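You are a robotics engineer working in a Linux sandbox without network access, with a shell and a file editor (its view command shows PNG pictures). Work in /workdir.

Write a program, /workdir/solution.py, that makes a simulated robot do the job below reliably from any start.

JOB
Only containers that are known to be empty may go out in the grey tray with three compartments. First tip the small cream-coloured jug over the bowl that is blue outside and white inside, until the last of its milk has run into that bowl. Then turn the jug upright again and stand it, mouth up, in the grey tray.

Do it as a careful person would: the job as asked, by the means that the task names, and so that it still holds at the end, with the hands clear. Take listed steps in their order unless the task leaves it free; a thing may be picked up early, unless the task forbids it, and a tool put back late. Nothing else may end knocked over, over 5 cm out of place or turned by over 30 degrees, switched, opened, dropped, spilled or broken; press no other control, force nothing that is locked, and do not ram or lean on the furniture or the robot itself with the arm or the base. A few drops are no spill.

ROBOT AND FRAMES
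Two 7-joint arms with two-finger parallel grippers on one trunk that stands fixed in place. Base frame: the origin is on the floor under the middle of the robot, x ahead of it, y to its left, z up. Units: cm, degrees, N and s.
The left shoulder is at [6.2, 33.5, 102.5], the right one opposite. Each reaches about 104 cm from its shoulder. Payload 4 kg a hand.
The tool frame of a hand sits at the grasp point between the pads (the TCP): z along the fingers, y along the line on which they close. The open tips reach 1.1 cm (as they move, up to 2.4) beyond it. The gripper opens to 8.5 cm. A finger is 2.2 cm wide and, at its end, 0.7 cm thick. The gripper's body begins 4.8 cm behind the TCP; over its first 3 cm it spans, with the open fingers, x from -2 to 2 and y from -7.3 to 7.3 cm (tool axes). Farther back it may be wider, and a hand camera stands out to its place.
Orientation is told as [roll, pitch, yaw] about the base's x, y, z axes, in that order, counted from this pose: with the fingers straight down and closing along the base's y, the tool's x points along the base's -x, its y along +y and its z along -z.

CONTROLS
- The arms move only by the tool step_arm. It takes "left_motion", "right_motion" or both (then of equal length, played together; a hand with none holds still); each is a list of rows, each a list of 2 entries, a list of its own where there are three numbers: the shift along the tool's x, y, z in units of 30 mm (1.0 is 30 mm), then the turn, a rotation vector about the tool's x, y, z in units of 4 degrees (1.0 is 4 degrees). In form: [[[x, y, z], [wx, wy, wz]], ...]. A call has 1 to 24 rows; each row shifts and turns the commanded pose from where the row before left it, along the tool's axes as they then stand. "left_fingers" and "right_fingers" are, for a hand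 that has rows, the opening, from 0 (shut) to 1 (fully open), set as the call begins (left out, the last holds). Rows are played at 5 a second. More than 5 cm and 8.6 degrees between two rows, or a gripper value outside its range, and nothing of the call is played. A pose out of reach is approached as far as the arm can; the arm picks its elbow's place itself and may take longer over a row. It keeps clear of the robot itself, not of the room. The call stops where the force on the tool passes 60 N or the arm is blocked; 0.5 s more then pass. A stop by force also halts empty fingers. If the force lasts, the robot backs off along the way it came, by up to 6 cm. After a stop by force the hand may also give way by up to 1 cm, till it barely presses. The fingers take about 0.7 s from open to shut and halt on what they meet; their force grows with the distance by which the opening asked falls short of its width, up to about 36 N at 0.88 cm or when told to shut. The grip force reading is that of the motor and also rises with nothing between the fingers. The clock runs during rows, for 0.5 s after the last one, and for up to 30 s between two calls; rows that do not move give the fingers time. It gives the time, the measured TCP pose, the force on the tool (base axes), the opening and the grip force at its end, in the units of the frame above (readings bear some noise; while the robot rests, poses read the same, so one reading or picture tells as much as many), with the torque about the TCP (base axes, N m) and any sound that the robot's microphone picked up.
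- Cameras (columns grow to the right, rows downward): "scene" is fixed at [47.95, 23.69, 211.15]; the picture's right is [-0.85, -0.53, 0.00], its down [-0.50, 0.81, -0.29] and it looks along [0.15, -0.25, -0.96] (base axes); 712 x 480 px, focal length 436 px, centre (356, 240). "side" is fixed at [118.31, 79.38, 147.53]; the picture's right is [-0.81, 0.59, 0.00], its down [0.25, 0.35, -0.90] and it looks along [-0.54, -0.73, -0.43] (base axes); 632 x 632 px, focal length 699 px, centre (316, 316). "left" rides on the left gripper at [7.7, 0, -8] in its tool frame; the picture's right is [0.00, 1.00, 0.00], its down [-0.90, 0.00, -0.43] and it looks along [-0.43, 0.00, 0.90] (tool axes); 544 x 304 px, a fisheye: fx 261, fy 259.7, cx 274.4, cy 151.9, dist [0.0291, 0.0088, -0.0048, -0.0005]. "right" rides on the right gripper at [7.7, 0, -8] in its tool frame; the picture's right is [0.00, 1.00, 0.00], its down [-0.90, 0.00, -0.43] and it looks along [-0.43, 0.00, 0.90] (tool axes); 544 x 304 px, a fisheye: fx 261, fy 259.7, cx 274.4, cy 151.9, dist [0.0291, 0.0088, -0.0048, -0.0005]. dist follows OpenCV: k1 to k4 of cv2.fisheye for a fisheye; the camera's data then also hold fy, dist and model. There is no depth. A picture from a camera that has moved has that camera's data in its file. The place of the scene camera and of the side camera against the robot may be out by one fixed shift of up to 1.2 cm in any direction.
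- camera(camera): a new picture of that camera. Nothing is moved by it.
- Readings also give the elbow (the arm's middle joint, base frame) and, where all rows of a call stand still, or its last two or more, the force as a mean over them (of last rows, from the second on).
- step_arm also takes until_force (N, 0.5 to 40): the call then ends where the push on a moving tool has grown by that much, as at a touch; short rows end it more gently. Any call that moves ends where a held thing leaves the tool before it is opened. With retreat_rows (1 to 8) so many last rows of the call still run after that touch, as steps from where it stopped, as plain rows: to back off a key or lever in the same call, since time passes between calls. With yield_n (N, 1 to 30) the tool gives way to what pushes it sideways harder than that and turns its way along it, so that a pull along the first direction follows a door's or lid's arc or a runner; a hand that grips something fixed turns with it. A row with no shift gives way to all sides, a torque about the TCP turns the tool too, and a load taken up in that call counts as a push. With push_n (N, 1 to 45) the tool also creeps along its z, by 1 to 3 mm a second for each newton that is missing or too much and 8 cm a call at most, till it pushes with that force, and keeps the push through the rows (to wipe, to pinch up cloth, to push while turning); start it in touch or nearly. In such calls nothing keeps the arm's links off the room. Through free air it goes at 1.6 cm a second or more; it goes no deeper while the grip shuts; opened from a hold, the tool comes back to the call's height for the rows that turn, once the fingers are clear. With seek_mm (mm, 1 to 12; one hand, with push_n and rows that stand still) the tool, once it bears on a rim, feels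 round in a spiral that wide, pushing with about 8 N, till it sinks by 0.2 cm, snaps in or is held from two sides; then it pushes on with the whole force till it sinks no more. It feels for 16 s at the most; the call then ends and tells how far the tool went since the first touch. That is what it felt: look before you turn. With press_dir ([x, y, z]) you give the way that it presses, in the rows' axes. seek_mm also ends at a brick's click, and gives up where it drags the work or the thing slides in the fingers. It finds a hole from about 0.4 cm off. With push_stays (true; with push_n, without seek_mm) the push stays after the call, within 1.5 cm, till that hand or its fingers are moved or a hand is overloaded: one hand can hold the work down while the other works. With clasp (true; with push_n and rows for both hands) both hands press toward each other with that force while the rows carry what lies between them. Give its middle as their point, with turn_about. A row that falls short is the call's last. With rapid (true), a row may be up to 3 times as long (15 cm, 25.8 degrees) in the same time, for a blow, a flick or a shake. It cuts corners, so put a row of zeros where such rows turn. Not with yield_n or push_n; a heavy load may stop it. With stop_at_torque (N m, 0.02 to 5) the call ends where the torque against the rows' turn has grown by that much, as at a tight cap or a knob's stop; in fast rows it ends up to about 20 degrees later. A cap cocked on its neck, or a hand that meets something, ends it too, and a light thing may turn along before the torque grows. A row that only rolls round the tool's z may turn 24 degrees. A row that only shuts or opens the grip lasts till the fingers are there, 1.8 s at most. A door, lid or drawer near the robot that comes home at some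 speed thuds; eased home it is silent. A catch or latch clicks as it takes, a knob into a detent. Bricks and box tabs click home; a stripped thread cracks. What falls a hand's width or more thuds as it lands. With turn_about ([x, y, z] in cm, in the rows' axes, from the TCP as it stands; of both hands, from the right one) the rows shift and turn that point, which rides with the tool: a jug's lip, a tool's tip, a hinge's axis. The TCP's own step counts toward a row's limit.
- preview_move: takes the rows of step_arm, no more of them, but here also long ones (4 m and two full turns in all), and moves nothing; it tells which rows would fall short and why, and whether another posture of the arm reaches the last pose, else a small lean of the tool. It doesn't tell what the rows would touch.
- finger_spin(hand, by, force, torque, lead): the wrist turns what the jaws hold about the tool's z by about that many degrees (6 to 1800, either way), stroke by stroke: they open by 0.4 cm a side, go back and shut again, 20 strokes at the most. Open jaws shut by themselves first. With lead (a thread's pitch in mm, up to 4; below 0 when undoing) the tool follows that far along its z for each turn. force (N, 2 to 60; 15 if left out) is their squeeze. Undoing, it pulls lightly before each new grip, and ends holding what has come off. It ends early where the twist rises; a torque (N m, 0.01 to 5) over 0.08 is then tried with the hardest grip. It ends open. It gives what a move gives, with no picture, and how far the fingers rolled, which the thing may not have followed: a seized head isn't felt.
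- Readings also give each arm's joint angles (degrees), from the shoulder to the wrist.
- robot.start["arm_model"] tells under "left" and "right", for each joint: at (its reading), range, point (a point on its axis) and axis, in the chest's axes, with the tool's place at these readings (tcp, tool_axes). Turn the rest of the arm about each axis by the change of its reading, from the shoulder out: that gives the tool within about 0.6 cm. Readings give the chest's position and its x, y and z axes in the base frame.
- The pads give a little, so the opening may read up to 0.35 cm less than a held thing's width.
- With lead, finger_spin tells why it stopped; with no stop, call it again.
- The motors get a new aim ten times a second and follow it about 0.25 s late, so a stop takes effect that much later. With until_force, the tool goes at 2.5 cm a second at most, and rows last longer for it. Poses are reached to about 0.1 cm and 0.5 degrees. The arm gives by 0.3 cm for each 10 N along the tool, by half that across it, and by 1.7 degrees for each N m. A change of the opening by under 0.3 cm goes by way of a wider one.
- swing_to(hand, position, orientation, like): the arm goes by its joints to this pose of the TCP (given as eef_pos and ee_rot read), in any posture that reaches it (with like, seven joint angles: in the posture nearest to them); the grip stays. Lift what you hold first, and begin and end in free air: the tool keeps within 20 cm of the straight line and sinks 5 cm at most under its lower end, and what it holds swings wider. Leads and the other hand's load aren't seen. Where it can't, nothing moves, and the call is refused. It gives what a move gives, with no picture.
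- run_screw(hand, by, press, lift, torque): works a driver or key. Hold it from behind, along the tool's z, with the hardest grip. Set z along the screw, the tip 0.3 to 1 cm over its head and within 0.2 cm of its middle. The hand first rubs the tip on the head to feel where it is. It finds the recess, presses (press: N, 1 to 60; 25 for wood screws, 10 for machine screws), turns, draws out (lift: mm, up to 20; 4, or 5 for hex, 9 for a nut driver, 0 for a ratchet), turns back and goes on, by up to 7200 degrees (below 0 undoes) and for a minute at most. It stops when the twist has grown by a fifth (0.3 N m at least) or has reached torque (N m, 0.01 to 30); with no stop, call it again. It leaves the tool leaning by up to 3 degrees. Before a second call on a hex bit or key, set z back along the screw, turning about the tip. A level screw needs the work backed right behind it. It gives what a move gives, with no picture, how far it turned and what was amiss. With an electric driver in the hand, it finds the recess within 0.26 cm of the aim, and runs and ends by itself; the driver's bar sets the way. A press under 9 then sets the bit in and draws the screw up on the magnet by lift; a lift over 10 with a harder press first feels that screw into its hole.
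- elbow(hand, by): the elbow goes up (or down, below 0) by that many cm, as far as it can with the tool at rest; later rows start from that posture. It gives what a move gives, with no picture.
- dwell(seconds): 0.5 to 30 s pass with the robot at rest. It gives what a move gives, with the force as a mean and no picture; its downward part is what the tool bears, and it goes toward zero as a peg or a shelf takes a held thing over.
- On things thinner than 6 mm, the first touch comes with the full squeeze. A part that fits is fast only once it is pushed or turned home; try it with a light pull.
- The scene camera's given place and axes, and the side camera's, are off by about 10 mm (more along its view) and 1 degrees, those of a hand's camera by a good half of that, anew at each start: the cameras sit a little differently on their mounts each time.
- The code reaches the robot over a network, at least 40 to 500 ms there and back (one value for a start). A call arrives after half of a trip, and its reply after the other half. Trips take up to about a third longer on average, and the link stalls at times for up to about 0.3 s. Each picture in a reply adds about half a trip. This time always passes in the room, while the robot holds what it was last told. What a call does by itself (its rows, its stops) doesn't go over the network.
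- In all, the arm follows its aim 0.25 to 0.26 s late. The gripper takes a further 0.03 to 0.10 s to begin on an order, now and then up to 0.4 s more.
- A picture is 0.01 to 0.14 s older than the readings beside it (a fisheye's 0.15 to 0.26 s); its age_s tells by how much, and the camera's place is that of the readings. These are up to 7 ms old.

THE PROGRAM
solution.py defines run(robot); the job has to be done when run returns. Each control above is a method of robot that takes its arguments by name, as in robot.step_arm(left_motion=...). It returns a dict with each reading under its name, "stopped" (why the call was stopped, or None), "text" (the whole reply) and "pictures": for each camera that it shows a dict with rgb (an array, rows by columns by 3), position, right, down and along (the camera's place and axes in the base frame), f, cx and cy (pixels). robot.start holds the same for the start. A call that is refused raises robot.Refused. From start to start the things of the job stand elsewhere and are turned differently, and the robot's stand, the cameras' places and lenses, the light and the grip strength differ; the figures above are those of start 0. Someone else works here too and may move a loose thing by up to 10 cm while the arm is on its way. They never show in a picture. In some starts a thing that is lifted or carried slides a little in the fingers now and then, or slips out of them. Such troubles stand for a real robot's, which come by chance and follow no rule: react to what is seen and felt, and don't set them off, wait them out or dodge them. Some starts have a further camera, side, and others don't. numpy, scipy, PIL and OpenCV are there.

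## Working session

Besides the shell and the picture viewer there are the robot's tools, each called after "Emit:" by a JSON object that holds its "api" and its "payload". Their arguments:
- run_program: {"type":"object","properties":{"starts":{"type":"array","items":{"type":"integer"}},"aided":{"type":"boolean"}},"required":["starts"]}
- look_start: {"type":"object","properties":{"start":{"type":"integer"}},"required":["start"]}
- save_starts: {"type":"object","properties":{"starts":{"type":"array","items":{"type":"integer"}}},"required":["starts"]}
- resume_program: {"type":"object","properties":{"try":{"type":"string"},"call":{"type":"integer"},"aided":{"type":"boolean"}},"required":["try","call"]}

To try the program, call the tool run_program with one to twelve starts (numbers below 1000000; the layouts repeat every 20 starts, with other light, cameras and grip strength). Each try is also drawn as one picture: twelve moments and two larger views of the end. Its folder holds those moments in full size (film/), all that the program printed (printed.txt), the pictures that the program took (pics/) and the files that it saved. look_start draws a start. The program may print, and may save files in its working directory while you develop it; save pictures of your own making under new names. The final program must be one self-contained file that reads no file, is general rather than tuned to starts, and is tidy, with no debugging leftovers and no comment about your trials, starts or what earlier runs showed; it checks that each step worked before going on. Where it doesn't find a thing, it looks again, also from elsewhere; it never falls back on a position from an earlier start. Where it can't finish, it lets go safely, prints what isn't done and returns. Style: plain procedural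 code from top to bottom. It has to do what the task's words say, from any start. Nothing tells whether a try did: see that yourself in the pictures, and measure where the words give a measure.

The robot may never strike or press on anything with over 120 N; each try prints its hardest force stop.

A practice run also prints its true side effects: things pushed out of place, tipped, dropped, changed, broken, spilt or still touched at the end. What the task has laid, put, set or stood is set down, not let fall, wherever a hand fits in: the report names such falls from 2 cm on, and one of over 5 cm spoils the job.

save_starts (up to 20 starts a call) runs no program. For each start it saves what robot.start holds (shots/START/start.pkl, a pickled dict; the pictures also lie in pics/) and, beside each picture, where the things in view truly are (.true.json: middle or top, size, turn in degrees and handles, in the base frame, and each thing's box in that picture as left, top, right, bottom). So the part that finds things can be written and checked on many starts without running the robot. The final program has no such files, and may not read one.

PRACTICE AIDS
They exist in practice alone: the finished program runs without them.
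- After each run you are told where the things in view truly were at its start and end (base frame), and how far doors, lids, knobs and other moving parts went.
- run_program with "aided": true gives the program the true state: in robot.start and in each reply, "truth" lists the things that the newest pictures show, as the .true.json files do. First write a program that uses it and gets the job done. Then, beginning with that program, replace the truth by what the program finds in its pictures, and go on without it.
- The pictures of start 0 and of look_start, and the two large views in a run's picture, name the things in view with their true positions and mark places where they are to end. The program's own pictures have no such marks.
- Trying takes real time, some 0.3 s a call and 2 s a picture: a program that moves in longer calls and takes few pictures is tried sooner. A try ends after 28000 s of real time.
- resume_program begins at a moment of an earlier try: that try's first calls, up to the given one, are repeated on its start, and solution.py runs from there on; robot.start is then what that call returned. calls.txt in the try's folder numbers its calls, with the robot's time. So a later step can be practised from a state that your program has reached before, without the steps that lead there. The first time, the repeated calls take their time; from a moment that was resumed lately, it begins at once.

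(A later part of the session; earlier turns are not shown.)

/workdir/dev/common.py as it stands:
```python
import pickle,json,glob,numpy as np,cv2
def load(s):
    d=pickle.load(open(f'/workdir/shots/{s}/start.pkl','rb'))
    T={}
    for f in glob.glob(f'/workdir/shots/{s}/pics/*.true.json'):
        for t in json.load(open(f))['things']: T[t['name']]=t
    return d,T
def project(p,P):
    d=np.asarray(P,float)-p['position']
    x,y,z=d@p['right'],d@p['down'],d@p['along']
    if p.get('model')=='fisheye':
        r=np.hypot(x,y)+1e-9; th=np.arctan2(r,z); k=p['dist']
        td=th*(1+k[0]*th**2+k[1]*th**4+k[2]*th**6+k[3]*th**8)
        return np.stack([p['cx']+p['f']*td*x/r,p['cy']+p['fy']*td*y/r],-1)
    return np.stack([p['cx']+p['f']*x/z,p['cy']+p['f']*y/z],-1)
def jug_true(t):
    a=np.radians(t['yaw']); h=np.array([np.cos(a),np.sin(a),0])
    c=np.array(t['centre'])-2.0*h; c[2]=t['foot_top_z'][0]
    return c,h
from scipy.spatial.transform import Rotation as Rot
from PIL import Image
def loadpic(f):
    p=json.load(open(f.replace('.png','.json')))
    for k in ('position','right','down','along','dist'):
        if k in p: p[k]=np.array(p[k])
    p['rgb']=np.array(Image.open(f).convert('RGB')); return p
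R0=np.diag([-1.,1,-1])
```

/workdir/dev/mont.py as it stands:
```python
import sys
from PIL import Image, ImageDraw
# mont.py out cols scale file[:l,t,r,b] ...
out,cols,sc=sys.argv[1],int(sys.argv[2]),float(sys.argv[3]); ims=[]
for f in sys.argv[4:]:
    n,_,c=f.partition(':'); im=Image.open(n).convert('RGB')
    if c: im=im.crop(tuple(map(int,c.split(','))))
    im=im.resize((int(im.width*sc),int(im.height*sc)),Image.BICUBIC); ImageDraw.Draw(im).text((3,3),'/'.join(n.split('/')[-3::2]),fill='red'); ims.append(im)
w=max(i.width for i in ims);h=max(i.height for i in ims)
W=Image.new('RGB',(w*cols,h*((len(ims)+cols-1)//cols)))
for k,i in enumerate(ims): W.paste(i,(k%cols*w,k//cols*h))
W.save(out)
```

Emit:
{"api": "run_program", "payload": {"starts": [2,11,1,0], "aided": true}}

```text
start 2: the program ran to its end; ended at 89 s after 45 calls; force stops 0; side effects: none; picture: runs/007_start2/film.png
truly, at the start (base frame, cm): milk jug middle [93.4, -9.6, 96.0], turned -87.0 degrees; clean cereal bowl middle [91.7, -27.9, 94.4], turned -92.0 degrees; cutlery tray middle [73.4, 7.6, 93.0], turned 91.0 degrees
truly, at the end (base frame, cm): milk jug middle [75.6, -8.9, 96.3], turned -27.0 degrees; clean cereal bowl middle [91.7, -27.9, 94.4], turned -92.0 degrees; cutlery tray middle [73.4, 7.6, 93.0], turned 91.0 degrees
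truly, parts that move: cutlery drawer slides from 0 (shut) to 420 (open) mm: 0 at the start, 0 to 0 on the way, 0 at the end; left folding tine row turns from 0 (shut) to 68 (open) degrees: 0 at the start, 0 to 0 on the way, 0 at the end; left rack release button slides from 0 (shut) to 3 (open) mm: -0 at the start, -0 to -0 on the way, -0 at the end; telescopic rail slides from 0 (shut) to 252 (open) mm: 252.5 at the start, 252.5 to 252.5 on the way, 252.5 at the end

start 11: the program ran to its end; ended at 156 s after 96 calls; force stops 0; side effects: none; picture: runs/007_start11/film.png
truly, at the start (base frame, cm): milk jug middle [72.6, -11.0, 96.0], turned -155.0 degrees; clean cereal bowl middle [68.8, -40.0, 94.4], turned -89.0 degrees; cutlery tray middle [80.0, 25.0, 93.2], turned -90.0 degrees
truly, at the end (base frame, cm): milk jug middle [81.0, 11.0, 96.4], turned 64.0 degrees; clean cereal bowl middle [68.8, -40.0, 94.4], turned -89.0 degrees; cutlery tray middle [80.0, 25.0, 93.2], turned -90.0 degrees; used spoon middle [97.5, 26.0, 91.9], turned -93.0 degrees; used fork middle [103.5, 25.0, 92.1], turned -86.0 degrees
truly, parts that move: left rack release button slides from 0 (shut) to 3 (open) mm: -0 at the start, -0 to -0 on the way, -0 at the end; cutlery drawer slides from 0 (shut) to 420 (open) mm: 0 at the start, 0 to 0 on the way, 0 at the end; left folding tine row turns from 0 (shut) to 68 (open) degrees: 0 at the start, 0 to 0 on the way, 0 at the end

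start 1: the program ran to its end; ended at 69 s after 37 calls; force stops 0; side effects: none; picture: runs/007_start1/film.png
truly, at the start (base frame, cm): milk jug middle [84.9, -8.5, 96.0], turned -71.0 degrees; clean cereal bowl middle [78.7, -28.2, 94.4], turned -52.0 degrees; cutlery tray middle [80.0, 25.0, 93.2], turned -90.0 degrees
truly, at the end (base frame, cm): milk jug middle [81.9, 8.7, 96.3], turned -17.0 degrees; clean cereal bowl middle [78.7, -28.2, 94.4], turned -52.0 degrees; cutlery tray middle [80.0, 25.0, 93.2], turned -90.0 degrees; used spoon middle [97.5, 26.0, 91.9], turned -93.0 degrees; cutlery drawer middle [90.1, 5.3, 75.1], slid to 0.0 (shut 0.0, open 42.0); used fork middle [103.5, 25.0, 92.1], turned -86.0 degrees
truly, parts that move: cutlery drawer slides from 0 (shut) to 420 (open) mm: 0 at the start, 0 to 0 on the way, 0 at the end; left folding tine row turns from 0 (shut) to 68 (open) degrees: 0 at the start, 0 to 0 on the way, 0 at the end; telescopic rail slides from 0 (shut) to 252 (open) mm: 252.5 at the start, 252.5 to 252.5 on the way, 252.5 at the end; left rack release button slides from 0 (shut) to 3 (open) mm: -0 at the start, -0 to -0 on the way, -0 at the end

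start 0: the program ran to its end; ended at 46 s after 24 calls; force stops 0; side effects: milk jug tipped; spilled 19 ml or g; milk jug was dropped, not set down; something was spilt; picture: runs/007_start0/film.png
truly, at the start (base frame, cm): milk jug middle [88.9, -5.3, 96.0], turned 93.0 degrees; clean cereal bowl middle [74.2, -37.0, 94.4], turned -28.0 degrees; cutlery tray middle [80.0, 30.0, 93.2], turned -90.0 degrees
truly, at the end (base frame, cm): milk jug middle [84.0, -13.0, 94.0], turned 2.0 degrees; clean cereal bowl middle [74.2, -37.0, 94.4], turned -28.0 degrees; cutlery tray middle [80.0, 30.0, 93.2], turned -90.0 degrees; used mug middle [108.0, -23.0, 95.7], turned 110.0 degrees; used mug middle [107.0, -48.0, 95.7], turned 160.0 degrees
truly, parts that move: cutlery drawer slides from 0 (shut) to 420 (open) mm: 0 at the start, 0 to 0 on the way, 0 at the end; left rack release button slides from 0 (shut) to 3 (open) mm: -0 at the start, -0 to -0 on the way, -0 at the end; left folding tine row turns from 0 (shut) to 68 (open) degrees: 0 at the start, 0 to 0 on the way, 0 at the end
```

```bash
cd /workdir; for s in 0 11; do echo == $s; cut -c1-230 runs/007_start$s/notes.txt; done
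```

```text
== 0
over     14.9  err 0.00/0.0 w 8.55 g 0 q [ 57   4  21  72  25  70 -38] ez 144 jug [89.  -7.3 91. ] yaw 93 tilt 0 inhand [-2.8 36.2 39. ]
view     20.6  err 0.00/0.0 w 8.55 g 0 q [-25  42 -49  72  -7  27  45] ez 134 jug [89.  -7.3 91. ] yaw 93 tilt 0 inhand [-8.  10.2 21. ]
pre      22.6  err 0.24/0.3 w 8.55 g 0 q [-26  63 -61  78  -2   2  58] ez 122 jug [89.  -7.3 91. ] yaw 93 tilt 0 inhand [-4.3  5.2 10.7]
in       24.7  err 0.08/0.4 w 8.55 g 0 q [-16  68 -57  65  -2   5  57] ez 119 jug [89.  -7.3 91. ] yaw 93 tilt 0 inhand [-0.1  0.   8.1]
shut     26.6  err 0.10/0.5 w 6.20 g 36 q [-16  68 -57  65  -2   4  57] ez 119 jug [89.2 -7.3 91. ] yaw 89 tilt 0 inhand [-0.1  0.2  8.3]
pour -10.975151469236526 [ 80. -25.  91.] [ 74.2 -37.   91. ]
[(89, -7, 92), (89, -11, 92), (89, -15, 92), (85, -20, 92), (81, -24, 92)]
beside   32.0  err 0.18/0.5 w 6.20 g 35 q [-18  44 -37 104 -21 -36  39] ez 133 jug [ 79.9 -25.   92.2] yaw 55 tilt 0 inhand [-0.   0.3  8.3]
elbow    32.0  err 0.18/0.5 w 6.20 g 35 q [-18  44 -37 104 -21 -36  39] ez 133 jug [ 79.9 -25.   92.2] yaw 55 tilt 0 inhand [-0.   0.3  8.3]
dry      36.1  err 0.08/0.2 w 6.20 g 35 q [-48  57 -70 115 -13 -49  -2] ez 126 jug [ 78.4 -33.1 101.5] yaw 13 tilt 59 inhand [ 0.2 -3.4  4.6]
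lost
letgo    42.1  err 0.20/0.5 w 8.51 g 0 q [-69   8 -68 105  -9  15  19] ez 144 jug [ 81.7 -17.9  93.8] yaw 2 tilt 76 inhand [-28.7 -15.2 -11.7]
view     45.6  err 0.00/0.0 w 8.51 g 0 q [-44  49 -65  64  -5  53  61] ez 131 jug [ 81.7 -17.9  93.8] yaw 2 tilt 76 inhand [-17.3 -16.6  -5.8]
fallen
== 11
over     14.8  err 0.00/0.0 w 8.54 g 0 q [ 66   4  31  72  23  70 -37] ez 144 jug [ 74.4 -10.2  91. ] yaw -155 tilt 0 inhand [20.1 -7.4 39. ]
view     19.4  err 0.00/0.0 w 8.54 g 0 q [ 14   8  -4 112   1   2   0] ez 144 jug [ 74.4 -10.2  91. ] yaw -155 tilt 0 inhand [12.9 -1.4 21. ]
above    22.1  err 0.10/0.2 w 0.02 g 29 q [-43  49 -72  95  18  15  34] ez 131 jug [ 74.4 -10.2  91. ] yaw -155 tilt 0 inhand [ 7.   3.7 15.2]
pushed   26.4  err 0.10/0.4 w 0.02 g 29 q [-32  48 -60 106  18  -3  31] ez 131 jug [73.3 -9.6 91. ] yaw 162 tilt 0 inhand [5.9 2.5 8.1]
off      28.8  err 0.10/0.2 w 0.02 g 29 q [-48  42 -76 104  16  12  30] ez 134 jug [73.3 -9.6 91. ] yaw 162 tilt 0 inhand [ 7.3  7.8 17.5]
view     34.8  err 0.00/0.0 w 8.53 g 0 q [ 13   7  -6 114   5   2  -4] ez 144 jug [73.3 -9.6 91. ] yaw 162 tilt 0 inhand [10.3  7.9 21. ]
above    37.3  err 0.10/0.3 w 0.00 g 30 q [ 51  20  32 114 -12 -10  -2] ez 142 jug [73.3 -9.6 91. ] yaw 162 tilt 0 inhand [ 7.1  3.9 15.1]
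pushed   41.5  err 0.15/0.4 w 0.00 g 29 q [ 53  34  30 108 -18 -15  -4] ez 137 jug [72.5 -8.6 91. ] yaw 114 tilt 0 inhand [5.4 2.2 8.1]
off      43.9  err 0.20/0.2 w 0.00 g 29 q [ 74  22  53 111 -25  -2   4] ez 141 jug [72.5 -8.6 91. ] yaw 114 tilt 0 inhand [ 6.3  7.7 17.6]
view     52.5  err 0.00/0.0 w 8.53 g 0 q [-47  46 -70  81  -8  44  66] ez 132 jug [72.5 -8.6 91. ] yaw 114 tilt 0 inhand [-8.1 10.2 21. ]
pre      54.2  err 0.22/0.1 w 8.53 g 0 q [-44  66 -74  92  -7  20  79] ez 120 jug [72.5 -8.6 91. ] yaw 114 tilt 0 inhand [-3.9  5.2 10.7]
in       56.1  err 0.16/0.2 w 8.53 g 0 q [-34  69 -71  86  -6  17  78] ez 118 jug [72.5 -8.6 91. ] yaw 114 tilt 0 inhand [-0.1 -0.1  8.2]
shut     57.8  err 0.07/0.1 w 6.18 g 35 q [-34  69 -71  86  -6  17  78] ez 118 jug [72.8 -8.6 91. ] yaw 110 tilt 0 inhand [0.1 0.2 8.2]
pour -14.4523006039831 [ 74. -28.  91.] [ 68.8 -40.   91. ]
[(73, -9, 92), (73, -12, 92), (72, -17, 92), (73, -21, 92), (73, -26, 92)]
beside   63.2  err 0.26/0.4 w 6.33 g 36 q [-36  53 -65 115 -29 -52  61] ez 128 jug [ 74.2 -27.8  91. ] yaw 62 tilt 0 inhand [-0.2  0.5  9.5]
letgo    68.9  err 0.18/0.1 w 8.53 g 0 q [ -62   16  -79  112 -103  -20  110] ez 143 jug [ 74.2 -27.8  91. ] yaw 62 tilt 0 inhand [-6.2  9.9 23.4]
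view     73.6  err 0.00/0.0 w 8.53 g 0 q [-58   9 -61 116 -42   3  53] ez 144 jug [ 74.2 -27.8  91. ] yaw 62 tilt 0 inhand [-8.  10.2 21. ]
pre      75.3  err 0.20/0.3 w 8.53 g 0 q [-44  38 -62 120 -29 -33  55] ez 136 jug [ 74.2 -27.8  91. ] yaw 62 tilt 0 inhand [-3.9  5.  11.1]
in       77.2  err 0.12/0.3 w 8.53 g 0 q [-35  46 -55 110 -29 -33  58] ez 132 jug [ 74.2 -27.8  91. ] yaw 62 tilt 0 inhand [ 0.  -0.1  8.3]
shut     78.9  err 0.08/0.3 w 6.24 g 36 q [-35  46 -56 111 -28 -33  58] ez 132 jug [ 74.3 -27.9  91. ] yaw 58 tilt 0 inhand [0.1 0.2 8.3]
pour -14.4523006039831 [ 74. -28.  91.] [ 68.8 -40.   91. ]
[(74, -28, 92)]
beside   81.8  err 0.27/0.3 w 6.19 g 14 q [-36  44 -55 110 -30 -31  58] ez 133 jug [ 73.8 -28.1  91. ] yaw 57 tilt 0 inhand [0.2 0.  9.7]
letgo    87.3  err 0.16/0.1 w 8.51 g 0 q [-32   5 -32 109 -37  12  44] ez 145 jug [ 73.7 -28.1  91. ] yaw 57 tilt 0 inhand [-7.1  8.  24.8]
view     89.8  err 0.00/0.0 w 8.51 g 0 q [-59   8 -61 116 -35   3  45] ez 144 jug [ 73.7 -28.1  91. ] yaw 57 tilt 0 inhand [-8.7  9.7 21. ]
pre      91.4  err 0.24/0.4 w 8.51 g 0 q [-39  33 -53 121 -20 -31  42] ez 138 jug [ 73.7 -28.1  91. ] yaw 57 tilt 0 inhand [-4.2  4.5 11.1]
in       93.3  err 0.18/0.3 w 8.51 g 0 q [-31  42 -47 112 -22 -32  46] ez 134 jug [ 73.7 -28.1  91. ] yaw 57 tilt 0 inhand [ 0.1 -0.1  8.1]
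shut     95.0  err 0.09/0.4 w 6.25 g 35 q [-31  42 -47 112 -22 -32  46] ez 134 jug [ 73.9 -28.2  91. ] yaw 56 tilt 0 inhand [0.  0.1 8.2]
pour -14.4523006039831 [ 74. -28.  91.] [ 68.8 -40.   91. ]
[(74, -28, 92)]
beside   97.5  err 0.20/0.5 w 6.25 g 36 q [-30  40 -47 111 -23 -31  46] ez 135 jug [ 74.2 -28.   92.1] yaw 56 tilt 0 inhand [0.  0.2 8.2]
elbow    97.5  err 0.20/0.5 w 6.25 g 36 q [-30  40 -47 111 -23 -31  46] ez 135 jug [ 74.2 -28.   92.1] yaw 56 tilt 0 inhand [0.  0.2 8.2]
dry      99.9 stopped in row 7 (right hand): the held thing left the tool; the comma err 0.00/0.0 w 0.01 g 28 q [-44  34 -58 110 -26 -22  38] ez 138 jug [ 73.8 -28.3  91. ] yaw 57 tilt 0 inhand [-2.9 -0.3 17. ]
lost
letgo   105.4  err 0.25/0.4 w 8.54 g 0 q [-89   1 -81 100 -34  28  42] ez 144 jug [ 73.8 -28.3  91. ] yaw 57 tilt 0 inhand [-10.4   7.9  31.7]
view    107.9  err 0.00/0.0 w 8.54 g 0 q [-72  19 -69 112 -47  14  74] ez 142 jug [ 73.8 -28.3  91. ] yaw 57 tilt 0 inhand [-10.5   7.7  21. ]
pre     109.5  err 0.14/0.4 w 8.54 g 0 q [-52  37 -62 111 -41  -7  77] ez 136 jug [ 73.8 -28.3  91. ] yaw 57 tilt 0 inhand [-4.9  3.5 11.8]
in      111.4  err 0.15/0.3 w 8.54 g 0 q [-40  44 -55 103 -40 -10  77] ez 133 jug [ 73.8 -28.3  91. ] yaw 57 tilt 0 inhand [ 0.  -0.2  8.2]
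shut    113.5  err 0.14/0.4 w 6.30 g 35 q [-40  45 -55 103 -40 -10  77] ez 133 jug [ 73.9 -28.4  91. ] yaw 56 tilt 0 inhand [0.1 0.  8.3]
pour -14.4523006039831 [ 74. -28.  91.] [ 68.8 -40.   91. ]
[(74, -28, 92)]
beside  116.2  err 0.07/0.0 w 6.30 g 36 q [-39  42 -53 103 -42  -8  76] ez 134 jug [ 74.1 -28.1  92.2] yaw 56 tilt 0 inhand [0.2 0.1 8.3]
elbow   116.2  err 0.07/0.0 w 6.30 g 36 q [-39  42 -53 103 -42  -8  76] ez 134 jug [ 74.1 -28.1  92.2] yaw 56 tilt 0 inhand [0.2 0.1 8.3]
dry     120.0  err 0.32/0.4 w 6.30 g 36 q [-63  74 -96 117 -38 -43  41] ez 115 jug [ 71.7 -29.4 101.7] yaw 5 tilt 60 inhand [0.1 0.  8.2]
elbow   124.9  err 0.21/0.4 w 6.30 g 36 q [-42  32 -36 118  32 -36 -65] ez 138 jug [ 71.8 -29.3 101.6] yaw 5 tilt 60 inhand [0.1 0.1 8.3]
poured  130.2  err 0.24/0.2 w 6.30 g 36 q [-56  67 -54 121  43 -73 -90] ez 119 jug [ 70.6 -33.3 113.9] yaw -38 tilt 127 inhand [0.1 0.1 8.3]
back    138.0  err 0.26/0.3 w 6.30 g 35 q [-44  41 -64  98  83  13 -48] ez 135 jug [ 74.3 -28.   98.1] yaw 56 tilt 0 inhand [0.1 0.1 8.3]
elbow   138.0  err 0.26/0.3 w 6.30 g 35 q [-44  41 -64  98  83  13 -48] ez 135 jug [ 74.3 -28.   98.1] yaw 56 tilt 0 inhand [0.1 0.1 8.3]
place [80.          9.33333333 91.4       ] 29.933819703642985 [80. 25. 91.]
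[(74, -28, 92), (76, -24, 92), (77, -20, 92), (77, -15, 92), (79, -11, 92), (80, -6, 92), (80, -2, 96), (80, 3, 96), (80, 7, 94)]
tray    147.0  err 0.34/0.2 w 6.07 g 34 q [  4  63 -64  67 103  36 -60] ez 122 jug [79.8  8.9 91.9] yaw 65 tilt 3 inhand [0.2 0.1 8.9]
touch   150.3 stopped in row 8 (right hand): the force on the tool changed by as muc err 0.00/0.0 w 6.07 g 34 q [  4  63 -63  70 111  35 -70] ez 122 jug [80.1  9.3 91.4] yaw 64 tilt 1 inhand [0.1 0.1 8.8]
letgo   155.3  err 0.14/0.5 w 8.52 g 0 q [ -7  45 -75  77  86  44 -54] ez 133 jug [80.1  9.2 91.4] yaw 64 tilt 0 inhand [-8.6  5.9 24.7]
```

View /workdir/runs/007_start0/film.png

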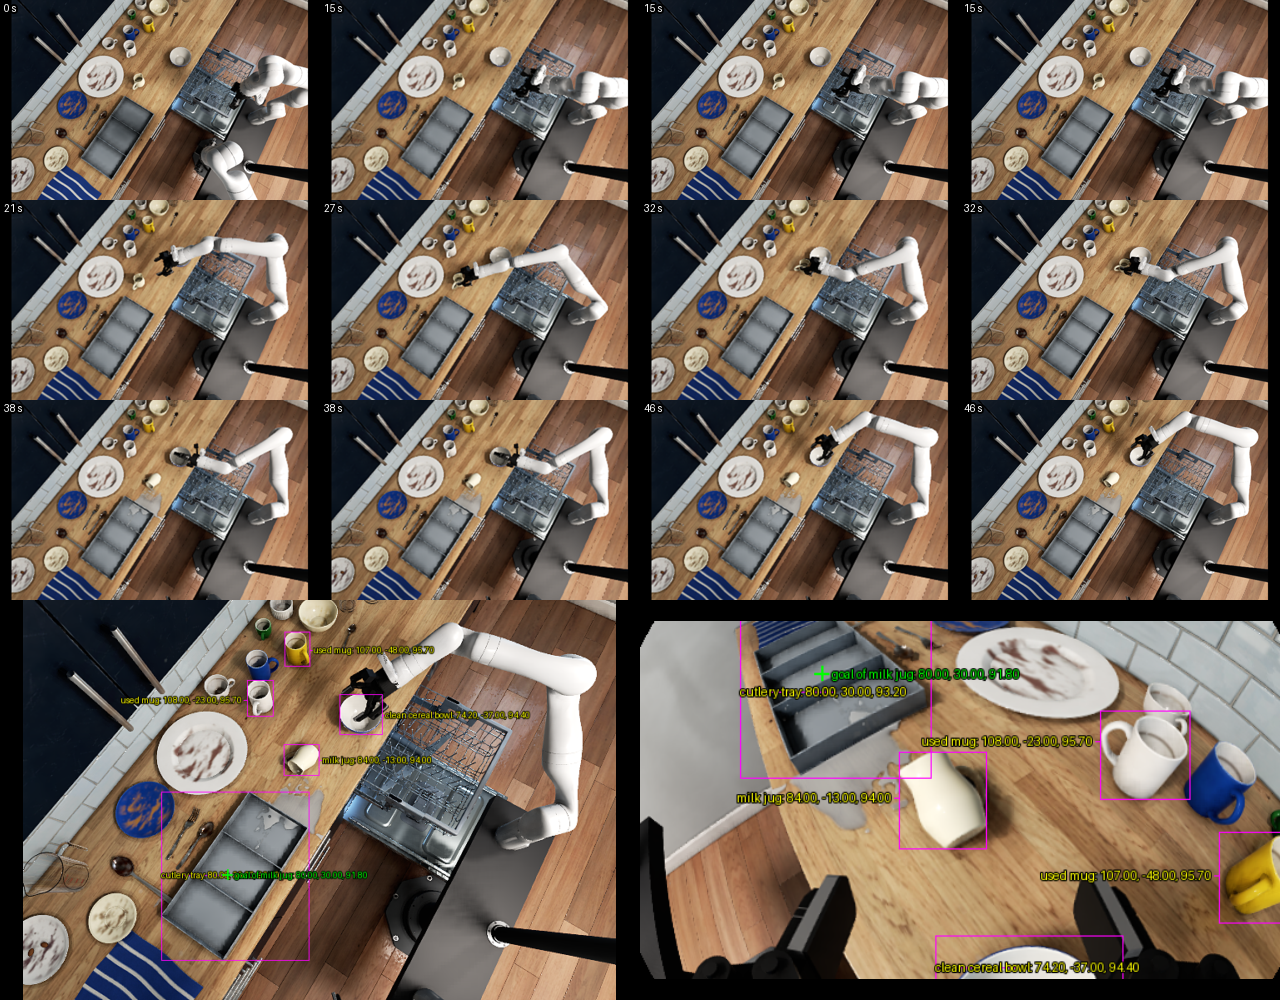

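```bash
cd /workdir; cat runs/002_start9/printed.txt | cut -c1-250; cat runs/002_start9/calls.txt | cut -c1-160; sed -n '/^def run/,$p' runs/002_start9/solution.py; python - <<'E'
import pickle,cv2,numpy as np
L=pickle.load(open('runs/007_start0/log.pkl','rb'))
ims=[]
for l in L:
    if l['tag'] in('shut','dry') and l['cam']=='right':
        ims.append(cv2.imdecode(l['pic']['rgb'],1)[...,::-1]); print(l['raw'].get('milk jug'))
cv2.imwrite('/tmp/a.png',np.hstack(ims))
E
```

```text
{'milk jug': {'name': 'milk jug', 'centre': [74.0, -11.5, 96.0], 'size': [11.5, 7.5, 10.0], 'yaw': 87.0, 'tilt': 0, 'foot_top_z': [91.0, 101.0], 'handles': [[74.3, -6.2, 97.4]]}, 'clean cereal bowl': {'name': 'clean cereal bowl', 'centre': [78.6, -39
{'stopped': None, 'text': 'right hand would fall short: row 1 (row 1: joint 6, 7 at its end (1 is at the shoulder); short by 21.4 cm and 120.0 degrees; another posture of the arm reaches the last pose)', 'right hand would fall short': 'row 1 (row 1: 
swing 8.4 None [61.93, -12.89, 113.32] [-0.1, 45.3, 176.9] F [-0.9, -0.1, -1.0] T [0.0, 0.01, -0.01] w 8.54 0.0 [-99.6, -32.9, -96.1, 90.5, -34.7, 41.1, 2.6] [8.41, -9.41, 137.57] []
time_s: 8.4
left_eef_pos: [35.99, 10.86, 122.9]
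left_ee_rot: [0.0, 0.0, 0.0]
left_contact_force: [0.8, -0.5, -0.3]
left_wrist_torque: [-0.02, -0.01, -0.01]
left_gripper_width: 8.52
left_grip_force: 0.1
left_joint angles: [29.1, 10.6, -9.6, 61.1, 1.9, 108.5, 142.0]
left_elbow: [12.92, 29.87, 144.05]
right_eef_pos: [61.93, -12.89, 113.32]
right_ee_rot: [-0.1, 45.3, 176.9]
right_contact_force: [-0.9, -0.1, -1.0]
right_wrist_torque: [0.0, 0.01, -0.01]
right_gripper_width: 8.54
right_grip_force: 0.0
right_joint angles: [-99.6, -32.9, -96.1, 90.5, -34.7, 41.1, 2.6]
right_elbow: [8.41, -9.41, 137.57]
chest position: [0.0, 0.0, 102.5]
chest axes: [[1.0, 0.0, 0.0], [0.0, 1.0, 0.0], [0.0, 0.0, 1.0]]
pre 10.5 None [65.35, -13.22, 100.39] [0.4, 69.7, 177.4] F [1.0, -0.5, -0.2] T [0.02, -0.03, 0.0] w 8.54 0.1 [-117.5, -37.8, -136.1, 118.7, -30.5, -30.1, -7.3] [16.75, -8.91, 135.6] []
time_s: 10.5
left_eef_pos: [35.99, 10.86, 122.9]
left_ee_rot: [0.0, 0.0, 0.0]
left_contact_force: [-0.1, -0.6, 0.2]
left_wrist_torque: [0.02, 0.04, 0.01]
left_gripper_width: 8.52
left_grip_force: 0.0
left_joint angles: [29.1, 10.6, -9.6, 61.1, 1.9, 108.5, 142.0]
left_elbow: [12.92, 29.87, 144.05]
right_eef_pos: [65.35, -13.22, 100.39]
right_ee_rot: [0.4, 69.7, 177.4]
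right_contact_force: [1.0, -0.5, -0.2]
right_wrist_torque: [0.02, -0.03, 0.0]
right_gripper_width: 8.54
right_grip_force: 0.1
right_joint angles: [-117.5, -37.8, -136.1, 118.7, -30.5, -30.1, -7.3]
right_elbow: [16.75, -8.91, 135.6]
right joints allow a turn about the tool's z of: [190.0, -360.0]
chest position: [0.0, 0.0, 102.5]
chest axes: [[1.0, 0.0, 0.0], [0.0, 1.0, 0.0], [0.0, 0.0, 1.0]]
in 13.2 None [73.83, -13.3, 97.27] [0.7, 69.7, 177.6] F [0.0, -0.4, 0.0] T [0.02, 0.02, -0.04] w 8.54 0.0 [-129.0, -46.2, -141.2, 106.0, -25.1, -27.4, -11.7] [24.08, -8.15, 131.32] []
fingers 15.7 None [73.8, -13.29, 97.3] [-0.4, 70.3, 176.6] F [-0.7, -0.4, -1.2] T [0.0, 0.01, -0.05] w 7.01 22.9 [-129.1, -46.4, -141.4, 106.3, -25.0, -28.6, -12.2] [24.34, -8.19, 130.94] []
lift 17.6 None [74.1, -13.39, 105.06] [0.2, 69.7, 177.0] F [-0.2, 0.1, -2.1] T [-0.03, -0.01, -0.04] w 6.72 22.6 [-124.5, -39.5, -133.6, 102.1, -25.3, -16.1, -8.1] [20.12, -9.93, 134.52] []
dwell 19.1 None [74.1, -13.42, 105.04] [0.2, 69.7, 177.1] F [0.6, -0.2, -3.1] T [-0.02, -0.02, -0.01] w 6.72 23.0 [-124.6, -39.5, -133.6, 102.1, -25.3, -16.1, -8.1] [20.3, -9.63, 134.5] []
over 21.4 None [78.79, -33.9, 106.84] [0.5, 70.1, 177.4] F [1.0, -0.2, -1.6] T [-0.01, 0.04, 0.02] w 6.72 22.1 [-158.2, -33.7, -144.4, 102.8, 26.8, -26.5, -40.2] [27.32, -22.74, 137.16] []
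tilt 30 24.2 None [79.03, -32.74, 108.41] [-59.2, 54.4, 123.4] F [0.1, -0.8, -2.9] T [-0.03, 0.0, 0.02] w 6.72 22.5 [-162.5, -34.2, -142.3, 102.3, 44.5, -39.7, -82.8] [28.5, -24.14, 137.29] []
['time_s: 24.2', "right joints allow a turn about the tool's z of: [100.0, -360.0]"]
   dwell 25.8 None [79.03, -32.72, 108.38] [-59.1, 54.5, 123.5] F [-0.7, 0.7, -2.1] T [-0.04, -0.03, 0.0] w 6.72 22.7 [-162.5, -34.2, -142.3, 102.3, 44.4, -39.7, -82.8] [28.5, -24.14, 137.29] []
[{'name': 'milk jug', 'centre': [79.2, -30.1, 107.6], 'size': [11.5, 7.5, 10.0], 'yaw': 89.0, 'tilt': 34, 'foot_top_z': [99.9, 115.3], 'handles': [[79.4, -26.5, 111.7]]}, {'name': 'clean cereal bowl', 'centre': [78.6, -39.1, 94.4], 'size': [15.0, 14.
tilt 50 28.0 None [78.9, -32.32, 108.18] [-74.1, 37.0, 112.4] F [-0.1, -0.3, -2.3] T [-0.07, 0.0, -0.05] w 6.72 22.6 [-161.5, -39.3, -135.1, 103.9, 42.9, -55.0, -103.6] [30.92, -23.15, 134.99] []
['time_s: 28.0', "right joints allow a turn about the tool's z of: [80.0, -360.0]"]
   dwell 29.6 None [78.9, -32.3, 108.19] [-74.1, 37.1, 112.4] F [-0.6, -0.4, -3.0] T [-0.06, -0.01, -0.01] w 6.72 22.5 [-161.5, -39.2, -135.1, 103.9, 42.9, -55.0, -103.5] [30.92, -23.15, 134.99] []
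[{'name': 'milk jug', 'centre': [79.1, -29.6, 108.4], 'size': [11.5, 7.5, 10.0], 'yaw': 90.0, 'tilt': 54, 'foot_top_z': [100.6, 116.2], 'handles': [[79.2, -27.6, 113.5]]}, {'name': 'clean cereal bowl', 'centre': [78.6, -39.1, 94.4], 'size': [15.0, 14
tilt 60 31.2 None [78.99, -32.55, 108.13] [-78.8, 28.2, 109.8] F [-0.1, 0.0, -1.7] T [-0.04, -0.01, 0.01] w 6.72 22.2 [-163.0, -41.4, -134.7, 104.2, 41.0, -61.1, -111.5] [32.34, -23.57, 133.89] []
['time_s: 31.2', "right joints allow a turn about the tool's z of: [70.0, -360.0]"]
   dwell 32.8 None [78.99, -32.55, 108.11] [-78.7, 28.3, 109.8] F [-0.3, 0.2, -3.2] T [-0.1, -0.02, 0.02] w 6.72 22.7 [-162.9, -41.4, -134.7, 104.2, 41.0, -61.1, -111.4] [32.34, -23.57, 133.89] []
[{'name': 'milk jug', 'centre': [79.1, -29.9, 108.8], 'size': [11.5, 7.5, 10.0], 'yaw': 91.0, 'tilt': 64, 'foot_top_z': [101.3, 116.3], 'handles': [[79.2, -28.8, 114.1]]}, {'name': 'clean cereal bowl', 'centre': [78.6, -39.1, 94.4], 'size': [15.0, 14
tilt 70 34.4 None [78.85, -32.84, 108.1] [-82.9, 18.8, 108.0] F [0.1, 0.8, -3.4] T [-0.09, 0.01, -0.02] w 6.72 23.0 [-163.3, -44.3, -132.6, 105.0, 37.9, -68.2, -120.5] [34.03, -22.83, 132.49] []
['time_s: 34.4', "right joints allow a turn about the tool's z of: [60.0, -360.0]"]
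   dwell 36.0 None [78.85, -32.84, 108.11] [-82.9, 18.9, 108.0] F [-0.7, 0.1, -1.9] T [-0.08, 0.02, -0.01] w 6.72 21.9 [-163.3, -44.3, -132.7, 105.0, 37.9, -68.1, -120.5] [34.03, -22.83, 132.49] []
[{'name': 'milk jug', 'centre': [79.0, -30.4, 109.2], 'size': [11.5, 7.5, 10.0], 'yaw': 93.0, 'tilt': 74, 'foot_top_z': [102.2, 116.1], 'handles': [[79.0, -30.2, 114.7]]}, {'name': 'clean cereal bowl', 'centre': [78.6, -39.1, 94.4], 'size': [15.0, 14
tilt 80 37.7 None [78.84, -33.33, 107.89] [-86.5, 9.2, 107.5] F [-0.6, -0.6, -2.4] T [-0.08, 0.0, 0.0] w 6.72 22.1 [-165.1, -46.9, -133.0, 105.3, 35.1, -74.3, -128.7] [35.61, -23.42, 130.59] []
['time_s: 37.7', "right joints allow a turn about the tool's z of: [50.0, -360.0]"]
   dwell 39.2 None [78.83, -33.34, 107.92] [-86.5, 9.2, 107.4] F [-0.1, -0.4, -2.8] T [-0.08, -0.02, 0.0] w 6.72 22.2 [-165.1, -46.9, -133.0, 105.3, 35.2, -74.3, -128.6] [35.61, -23.42, 130.59] []
[{'name': 'milk jug', 'centre': [78.9, -31.1, 109.4], 'size': [11.5, 7.5, 10.0], 'yaw': 102.0, 'tilt': 84, 'foot_top_z': [103.1, 115.7], 'handles': [[78.9, -31.9, 114.9]]}, {'name': 'clean cereal bowl', 'centre': [78.6, -39.1, 94.4], 'size': [15.0, 1
tilt 90 40.9 None [78.87, -33.81, 107.44] [-90.1, 0.2, 107.0] F [-0.7, -0.1, -2.1] T [-0.07, 0.01, 0.0] w 6.72 21.9 [-166.1, -50.0, -133.4, 105.8, 30.8, -79.7, -136.0] [37.17, -23.51, 129.2] []
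['time_s: 40.9', "right joints allow a turn about the tool's z of: [50.0, -360.0]"]
   dwell 42.5 None [78.87, -33.77, 107.45] [-90.0, 0.2, 107.0] F [-0.4, -0.2, -3.0] T [-0.06, 0.01, 0.01] w 6.72 22.3 [-166.1, -49.9, -133.3, 105.7, 30.8, -79.6, -136.0] [37.17, -23.51, 129.2] []
[{'name': 'milk jug', 'centre': [79.0, -31.8, 109.3], 'size': [11.5, 7.5, 10.0], 'yaw': -118.0, 'tilt': 93, 'foot_top_z': [103.1, 115.5], 'handles': [[78.9, -33.5, 114.6]]}, {'name': 'clean cereal bowl', 'centre': [78.6, -39.1, 94.4], 'size': [15.0, 
tilt 100 44.1 None [78.92, -34.72, 108.06] [-93.3, -9.6, 107.2] F [-0.6, -0.3, -2.3] T [-0.05, 0.01, 0.02] w 6.72 22.5 [-169.3, -50.1, -137.2, 105.6, 29.0, -82.1, -142.7] [37.71, -25.34, 129.25] []
['time_s: 44.1', "right joints allow a turn about the tool's z of: [40.0, -360.0]"]
   dwell 45.6 None [78.93, -34.71, 108.1] [-93.3, -9.6, 107.2] F [0.2, 0.7, -2.9] T [-0.09, -0.04, 0.01] w 6.72 22.3 [-169.2, -50.0, -137.1, 105.6, 29.0, -82.0, -142.7] [37.34, -25.28, 129.42] []
[{'name': 'milk jug', 'centre': [79.0, -33.1, 110.3], 'size': [11.5, 7.5, 10.0], 'yaw': -99.0, 'tilt': 104, 'foot_top_z': [103.3, 117.3], 'handles': [[78.9, -35.7, 115.1]]}, {'name': 'clean cereal bowl', 'centre': [78.6, -39.1, 94.4], 'size': [15.0, 
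tilt 110 47.5 None [78.85, -35.41, 108.62] [-97.2, -18.4, 108.2] F [0.3, 0.3, -2.6] T [-0.02, -0.01, -0.01] w 6.72 22.0 [-169.8, -51.8, -137.5, 105.8, 25.1, -85.9, -150.6] [38.33, -25.89, 128.02] []
['time_s: 47.5', "right joints allow a turn about the tool's z of: [30.0, -360.0]"]
   dwell 49.0 None [78.85, -35.38, 108.61] [-97.4, -18.7, 108.3] F [0.1, 0.3, -2.4] T [-0.09, 0.0, -0.01] w 6.72 22.4 [-169.9, -51.9, -137.8, 105.8, 24.8, -86.0, -150.8] [38.16, -25.48, 128.07] []
[{'name': 'milk jug', 'centre': [78.9, -34.2, 111.1], 'size': [11.5, 7.5, 10.0], 'yaw': -98.0, 'tilt': 113, 'foot_top_z': [103.5, 118.6], 'handles': [[78.7, -37.6, 115.4]]}, {'name': 'clean cereal bowl', 'centre': [78.6, -39.1, 94.4], 'size': [15.0, 
tilt 120 50.7 None [78.76, -36.19, 108.8] [-101.3, -28.4, 109.8] F [-0.1, 0.1, -1.7] T [-0.06, 0.0, 0.01] w 6.72 22.6 [-172.3, -52.2, -141.9, 106.1, 22.1, -87.8, -157.0] [39.22, -26.77, 127.95] []
['time_s: 50.7', "right joints allow a turn about the tool's z of: [20.0, -360.0]"]
   dwell 52.3 None [78.76, -36.17, 108.78] [-101.3, -28.4, 109.8] F [0.4, -0.4, -1.9] T [-0.05, -0.05, 0.04] w 6.72 22.7 [-172.3, -52.3, -141.9, 106.1, 22.1, -87.8, -157.0] [39.22, -26.77, 127.95] []
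[{'name': 'milk jug', 'centre': [78.8, -35.4, 111.4], 'size': [11.5, 7.5, 10.0], 'yaw': -96.0, 'tilt': 124, 'foot_top_z': [103.5, 119.3], 'handles': [[78.6, -39.6, 115.0]]}, {'name': 'clean cereal bowl', 'centre': [78.6, -39.1, 94.4], 'size': [15.0, 
tilt 130 54.0 None [78.74, -37.29, 108.91] [-106.0, -37.2, 112.3] F [0.4, 0.1, -1.6] T [-0.03, 0.02, 0.0] w 6.72 22.9 [-174.7, -52.8, -145.8, 106.2, 19.3, -89.6, -162.9] [39.67, -28.27, 127.84] []
['time_s: 54.0', "right joints allow a turn about the tool's z of: [10.0, -360.0]"]
   dwell 55.6 None [78.74, -37.27, 108.93] [-106.0, -37.2, 112.3] F [0.6, 0.8, -2.7] T [-0.07, -0.01, 0.0] w 6.72 22.0 [-174.7, -52.8, -145.8, 106.2, 19.3, -89.5, -162.9] [39.47, -28.22, 127.52] []
[{'name': 'milk jug', 'centre': [78.8, -37.0, 111.6], 'size': [11.5, 7.5, 10.0], 'yaw': -95.0, 'tilt': 133, 'foot_top_z': [103.6, 119.6], 'handles': [[78.5, -41.6, 114.5]]}, {'name': 'clean cereal bowl', 'centre': [78.6, -39.1, 94.4], 'size': [15.0, 
back 60.6 None [78.73, -33.87, 106.72] [0.0, 70.1, 177.2] F [0.6, -0.2, -2.1] T [-0.02, 0.0, 0.02] w 6.74 21.4 [-136.8, -61.6, -91.9, 102.3, 46.8, -53.7, -95.4] [32.46, -6.44, 121.99] []
tray 64.5 None [80.04, 9.19, 106.4] [0.3, 69.8, -149.5] F [-0.3, 0.5, -2.9] T [-0.01, 0.02, -0.01] w 6.68 20.9 [-120.1, -65.3, -100.7, 75.1, 52.5, -44.5, -106.7] [23.87, 0.71, 119.44] []
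down 66.1 None [80.04, 9.73, 99.44] [-0.1, 70.1, -150.3] F [-0.4, 0.1, -2.4] T [-0.03, 0.0, -0.03] w 6.68 20.6 [-119.3, -72.5, -101.5, 78.1, 40.7, -44.6, -100.2] [24.61, 2.62, 114.44] []
touch 67.8 stopped in row 6 (right hand): the force on the tool changed by as much as was asked; the commanded pose now lies on the row's line, as far along as the tool got [80.13, 9.53, 98.98] [-0.2, 70.3, -150.4] F [0.0, 0.2, -0.1] T [-0.02, -0.08,
time_s: 67.8
left_eef_pos: [36.0, 10.86, 122.9]
left_ee_rot: [0.0, 0.0, 0.0]
left_contact_force: [-1.1, -0.3, -0.9]
left_wrist_torque: [0.01, -0.03, 0.03]
left_gripper_width: 8.52
left_grip_force: 0.1
left_joint angles: [29.1, 10.6, -9.7, 61.1, 1.9, 108.5, 142.0]
left_elbow: [12.92, 29.87, 144.05]
right_eef_pos: [80.13, 9.53, 98.98]
right_ee_rot: [-0.2, 70.3, -150.4]
right_contact_force: [0.0, 0.2, -0.1]
right_wrist_torque: [-0.02, -0.08, -0.01]
right_gripper_width: 6.68
right_grip_force: 20.4
right_joint angles: [-119.5, -73.0, -101.7, 78.5, 39.6, -44.9, -99.4]
right_elbow: [24.69, 2.91, 114.45]
right joints allow a turn about the tool's z of: [160.0, -360.0]
chest position: [0.0, 0.0, 102.5]
chest axes: [[1.0, 0.0, 0.0], [0.0, 1.0, 0.0], [0.0, 0.0, 1.0]]
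stopped in row 6 (right hand): the force on the tool changed by as much as was asked; the commanded pose now lies on the row's line, as far along as the tool got
fingers 69.5 None [80.0, 9.56, 98.97] [0.0, 70.3, -150.2] F [0.4, 0.5, -0.5] T [-0.01, -0.02, 0.03] w 8.5 0.1 [-119.3, -73.0, -101.6, 78.6, 39.6, -44.9, -99.3] [24.51, 2.9, 114.27] []
out 71.5 None [70.46, 4.13, 112.81] [0.1, 69.9, -150.1] F [-0.5, 1.5, -1.9] T [-0.12, 0.0, -0.03] w 8.5 0.0 [-108.3, -54.7, -92.1, 94.2, 57.6, -51.5, -101.1] [15.74, 0.31, 126.39] []
1 0.1 s preview_move
2 8.4 s swing_to
3 8.5 s camera
4 10.5 s step_arm
5 10.6 s camera
6 13.2 s step_arm
7 13.3 s camera
8 13.4 s camera
9 15.7 s step_arm
10 15.7 s camera
11 17.6 s step_arm
12 19.1 s dwell
13 21.4 s step_arm
14 24.2 s step_arm
15 25.8 s dwell
16 25.9 s camera
17 26.0 s camera
18 28.0 s step_arm
19 29.6 s dwell
20 29.7 s camera
21 29.8 s camera
22 31.2 s step_arm
23 32.8 s dwell
24 32.9 s camera
25 33.0 s camera
26 34.4 s step_arm
27 36.0 s dwell
28 36.1 s camera
29 36.2 s camera
30 37.7 s step_arm
31 39.2 s dwell
32 39.3 s camera
33 39.4 s camera
34 40.9 s step_arm
35 42.5 s dwell
36 42.5 s camera
37 42.6 s camera
38 44.1 s step_arm
39 45.6 s dwell
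40 45.9 s camera
41 46.0 s camera
42 47.5 s step_arm
43 49.0 s dwell
44 49.1 s camera
45 49.2 s camera
46 50.7 s step_arm
47 52.3 s dwell
48 52.3 s camera
49 52.5 s camera
50 54.0 s step_arm
51 55.6 s dwell
52 55.7 s camera
53 55.8 s camera
54 60.6 s step_arm
55 60.7 s camera
56 64.5 s step_arm
57 64.6 s camera
58 66.1 s step_arm
59 67.8 s step_arm
60 69.5 s step_arm
61 71.5 s step_arm
62 71.6 s camera
def run(robot):
    S.r=robot.start; T=truth(S.r); print(T)
    c,h=jug_true(T['milk jug']); b=np.array(T['clean cereal bowl']['centre']); b[2]=97.8
    az=T['milk jug']['yaw']-90
    R=side_R(az,20); a=np.array([np.cos(np.radians(az)),np.sin(np.radians(az)),0])
    g=c+UP*6.3
    V=side_R(az,45)
    p0,Rs=pose(S.r)
    pv=robot.preview_move(right_motion=rows_for(p0,Rs,[(g-12*a+16*UP,V)],300,200)); print(pv)
    S.r=robot.swing_to(hand='right',position=(g-12*a+16*UP).tolist(),orientation=rpy(V)); show('swing',S.r); print(S.r['text'])
    robot.camera(camera='right')
    r=go(robot,[(g-9*R[:,2],R)],'pre'); print(r['text'])
    robot.camera(camera='right')
    go(robot,[(g,R)],'in',step=1.0)
    robot.camera(camera='right');robot.camera(camera='side')
    fingers(robot,0.0,n=6)
    robot.camera(camera='right')
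    go(robot,[(g+UP*8,R)],'lift',step=1.5)
    S.r=robot.dwell(seconds=1); show('dwell',S.r)
    lip=c-3.7*h+10*UP; lip_t=R.T@(lip-g)
    def at(th,z):
        Q=Rot.from_rotvec(np.cross(UP,-h)*np.radians(th)).as_matrix()@R
        return b+UP*z+h*1.5-Q@lip_t,Q
    go(robot,[at(0,12.5)],'over')
    for th,z in [(30,12),(50,10),(60,9),(70,8),(80,7),(90,6),(100,6),(110,6),(120,6),(130,6)]:
        r=go(robot,[at(th,z)],'tilt %d'%th,step=1.5,turn=3); print([l for l in r['text'].split('\n') if not l.startswith(('left_','right_','chest'))])
        r=robot.dwell(seconds=1); show('   dwell',r)
        r=robot.camera(camera='right');r=robot.camera(camera='side'); print(r['truth'])
    go(robot,[at(90,6),at(60,9),at(30,12),at(0,12.5)],'back')
    robot.camera(camera='right')
    t=np.array(T['cutlery tray']['centre'])+[0,-15.6,0]; t[2]=91.5+6.3
    Q=side_R(30,20)
    go(robot,[(t+UP*9,Q)],'tray')
    robot.camera(camera='right')
    go(robot,[(t+UP*1.5,Q)],'down')
    r=go(robot,[(t-UP*1.5,Q)],'touch',step=0.25,until_force=4); print(r['text'])
    fingers(robot,1.0)
    p,Q=pose(S.r)
    go(robot,[(p-Q[:,2]*9,Q),(p-Q[:,2]*12+UP*10,Q)],'out')
    robot.camera(camera='right')
{'name': 'milk jug', 'centre': [89.2, -5.3, 96.0], 'size': [11.5, 7.5, 10.0], 'yaw': 89.0, 'tilt': 0, 'foot_top_z': [91.0, 101.0], 'handles': [[89.3, 0.0, 97.4]]}
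{'name': 'milk jug', 'centre': [76.9, -29.7, 105.4], 'size': [11.5, 7.5, 10.0], 'yaw': 19.0, 'tilt': 60, 'foot_top_z': [97.0, 113.7], 'handles': [[80.6, -29.5, 109.5]]}
```

View /tmp/a.png

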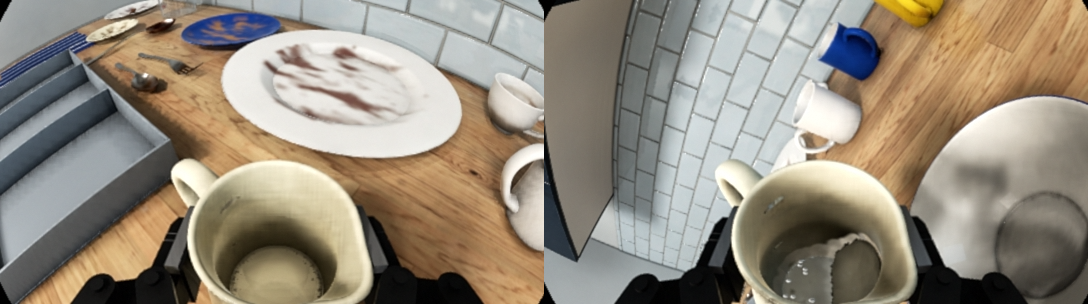

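```bash
cd /workdir; cat dev/hand.py | head -40; cat dev/t_plan.py; python - <<'E'
import pickle,cv2,numpy as np,glob
ims=[]
for f in sorted(glob.glob('runs/002_start9/pics/*right.png'))[:6]: print(f)
E
python dev/mont.py /tmp/a.png 2 1.3 $(ls runs/002_start9/pics/*right.png | sed -n '2,5p') $(ls runs/002_start9/pics/*right.png | tail -3)
```

```text
from common import *
out=[]
for f,pos,rot,ax in [('009_side',[73.83,-13.3,97.27],[0.7,69.7,177.6],0),('034_side',[78.85,-32.84,108.11],[-82.9,18.9,108.0],1)]:
    p=loadpic(f'/workdir/runs/002_start9/pics/{f}.png'); R=Rot.from_euler('xyz',rot,degrees=True).as_matrix()@R0
    k=30
    u,v=np.meshgrid(np.arange(-38,6,1/k),np.arange(12,-10,-1/k))
    P=np.array(pos)+u[...,None]*R[:,2]+v[...,None]*R[:,ax]
    uv=project(p,P).astype(np.float32)
    im=cv2.remap(p['rgb'],uv[...,0]-.5,uv[...,1]-.5,cv2.INTER_CUBIC); im=(255*(im/255.)**0.6).astype(np.uint8)
    for i in range(-38,6,2): cv2.line(im,((i+38)*k,0),((i+38)*k,22*k),(255,0,0) if i%10==0 else (0,150,255),1)
    for i in range(-10,12,2): cv2.line(im,(0,(12-i)*k),(44*k,(12-i)*k),(255,0,0) if i==0 else (0,150,255),1)
    out.append(im)
cv2.imwrite('/tmp/p.png',np.vstack(out)[...,::-1])
import time
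from common import load
exec(open('p0_head.py').read()+open('p2_move.py').read()+open('stub_see.py').read())
for s in range(20):
    d,T=load(s); job=true_things({'truth':list(T.values())}); job['shoulder']=np.array([6.27,-33.47,102.48])
    job['hazard']=30.*(MAP_X>job['tray'][0][0]+14)+10.*(MAP_X<66)
    t=time.time(); g=plan_grasp(job,job['jug']); t1=time.time()-t
    if g is None:
        t=time.time(); arc=plan_spin(job,job['jug']); print(s,'spin',None if arc is None else np.round([azimuth_of(arc[0][0]-job['jug'][0]),azimuth_of(arc[-1][0]-job['jug'][0]),azimuth_of(arc[0][1][:,2]),yaw_of(job['jug'])]),round(time.time()-t,2)); continue
    job['aim']=g[1]; job['held']=compose(inverse(g[1]),job['jug'])
    t=time.time(); r=survey_routes(job); az,spot=choose_pour(job,r); path=plan_carry(job,r,spot,carry_azimuth(job,spot)); t2=time.time()-t
    t=time.time(); pl=choose_place(job); t3=time.time()-t
    print(s,'grasp',round(g[0]),round(wrap(azimuth_of(g[1][1][:,2])-yaw_of(job['jug']))),round(wrap(azimuth_of(g[1][1][:,2])-straight_azimuth(job,g[1][0]))),round(tilt_of(g[1])-90),'pour',round(az),spot[:2]-job['bowl'][0][:2],'maxlift',round(max(compose(p,job['held'])[0][2] for p in path)-91,1),len(path),'place',np.round(pl[0]-job['tray'][0],1),round(pl[1]),np.round([t1,t2,t3],2))
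runs/002_start9/pics/000_right.png
runs/002_start9/pics/004_right.png
runs/002_start9/pics/006_right.png
runs/002_start9/pics/008_right.png
runs/002_start9/pics/012_right.png
runs/002_start9/pics/019_right.png
```

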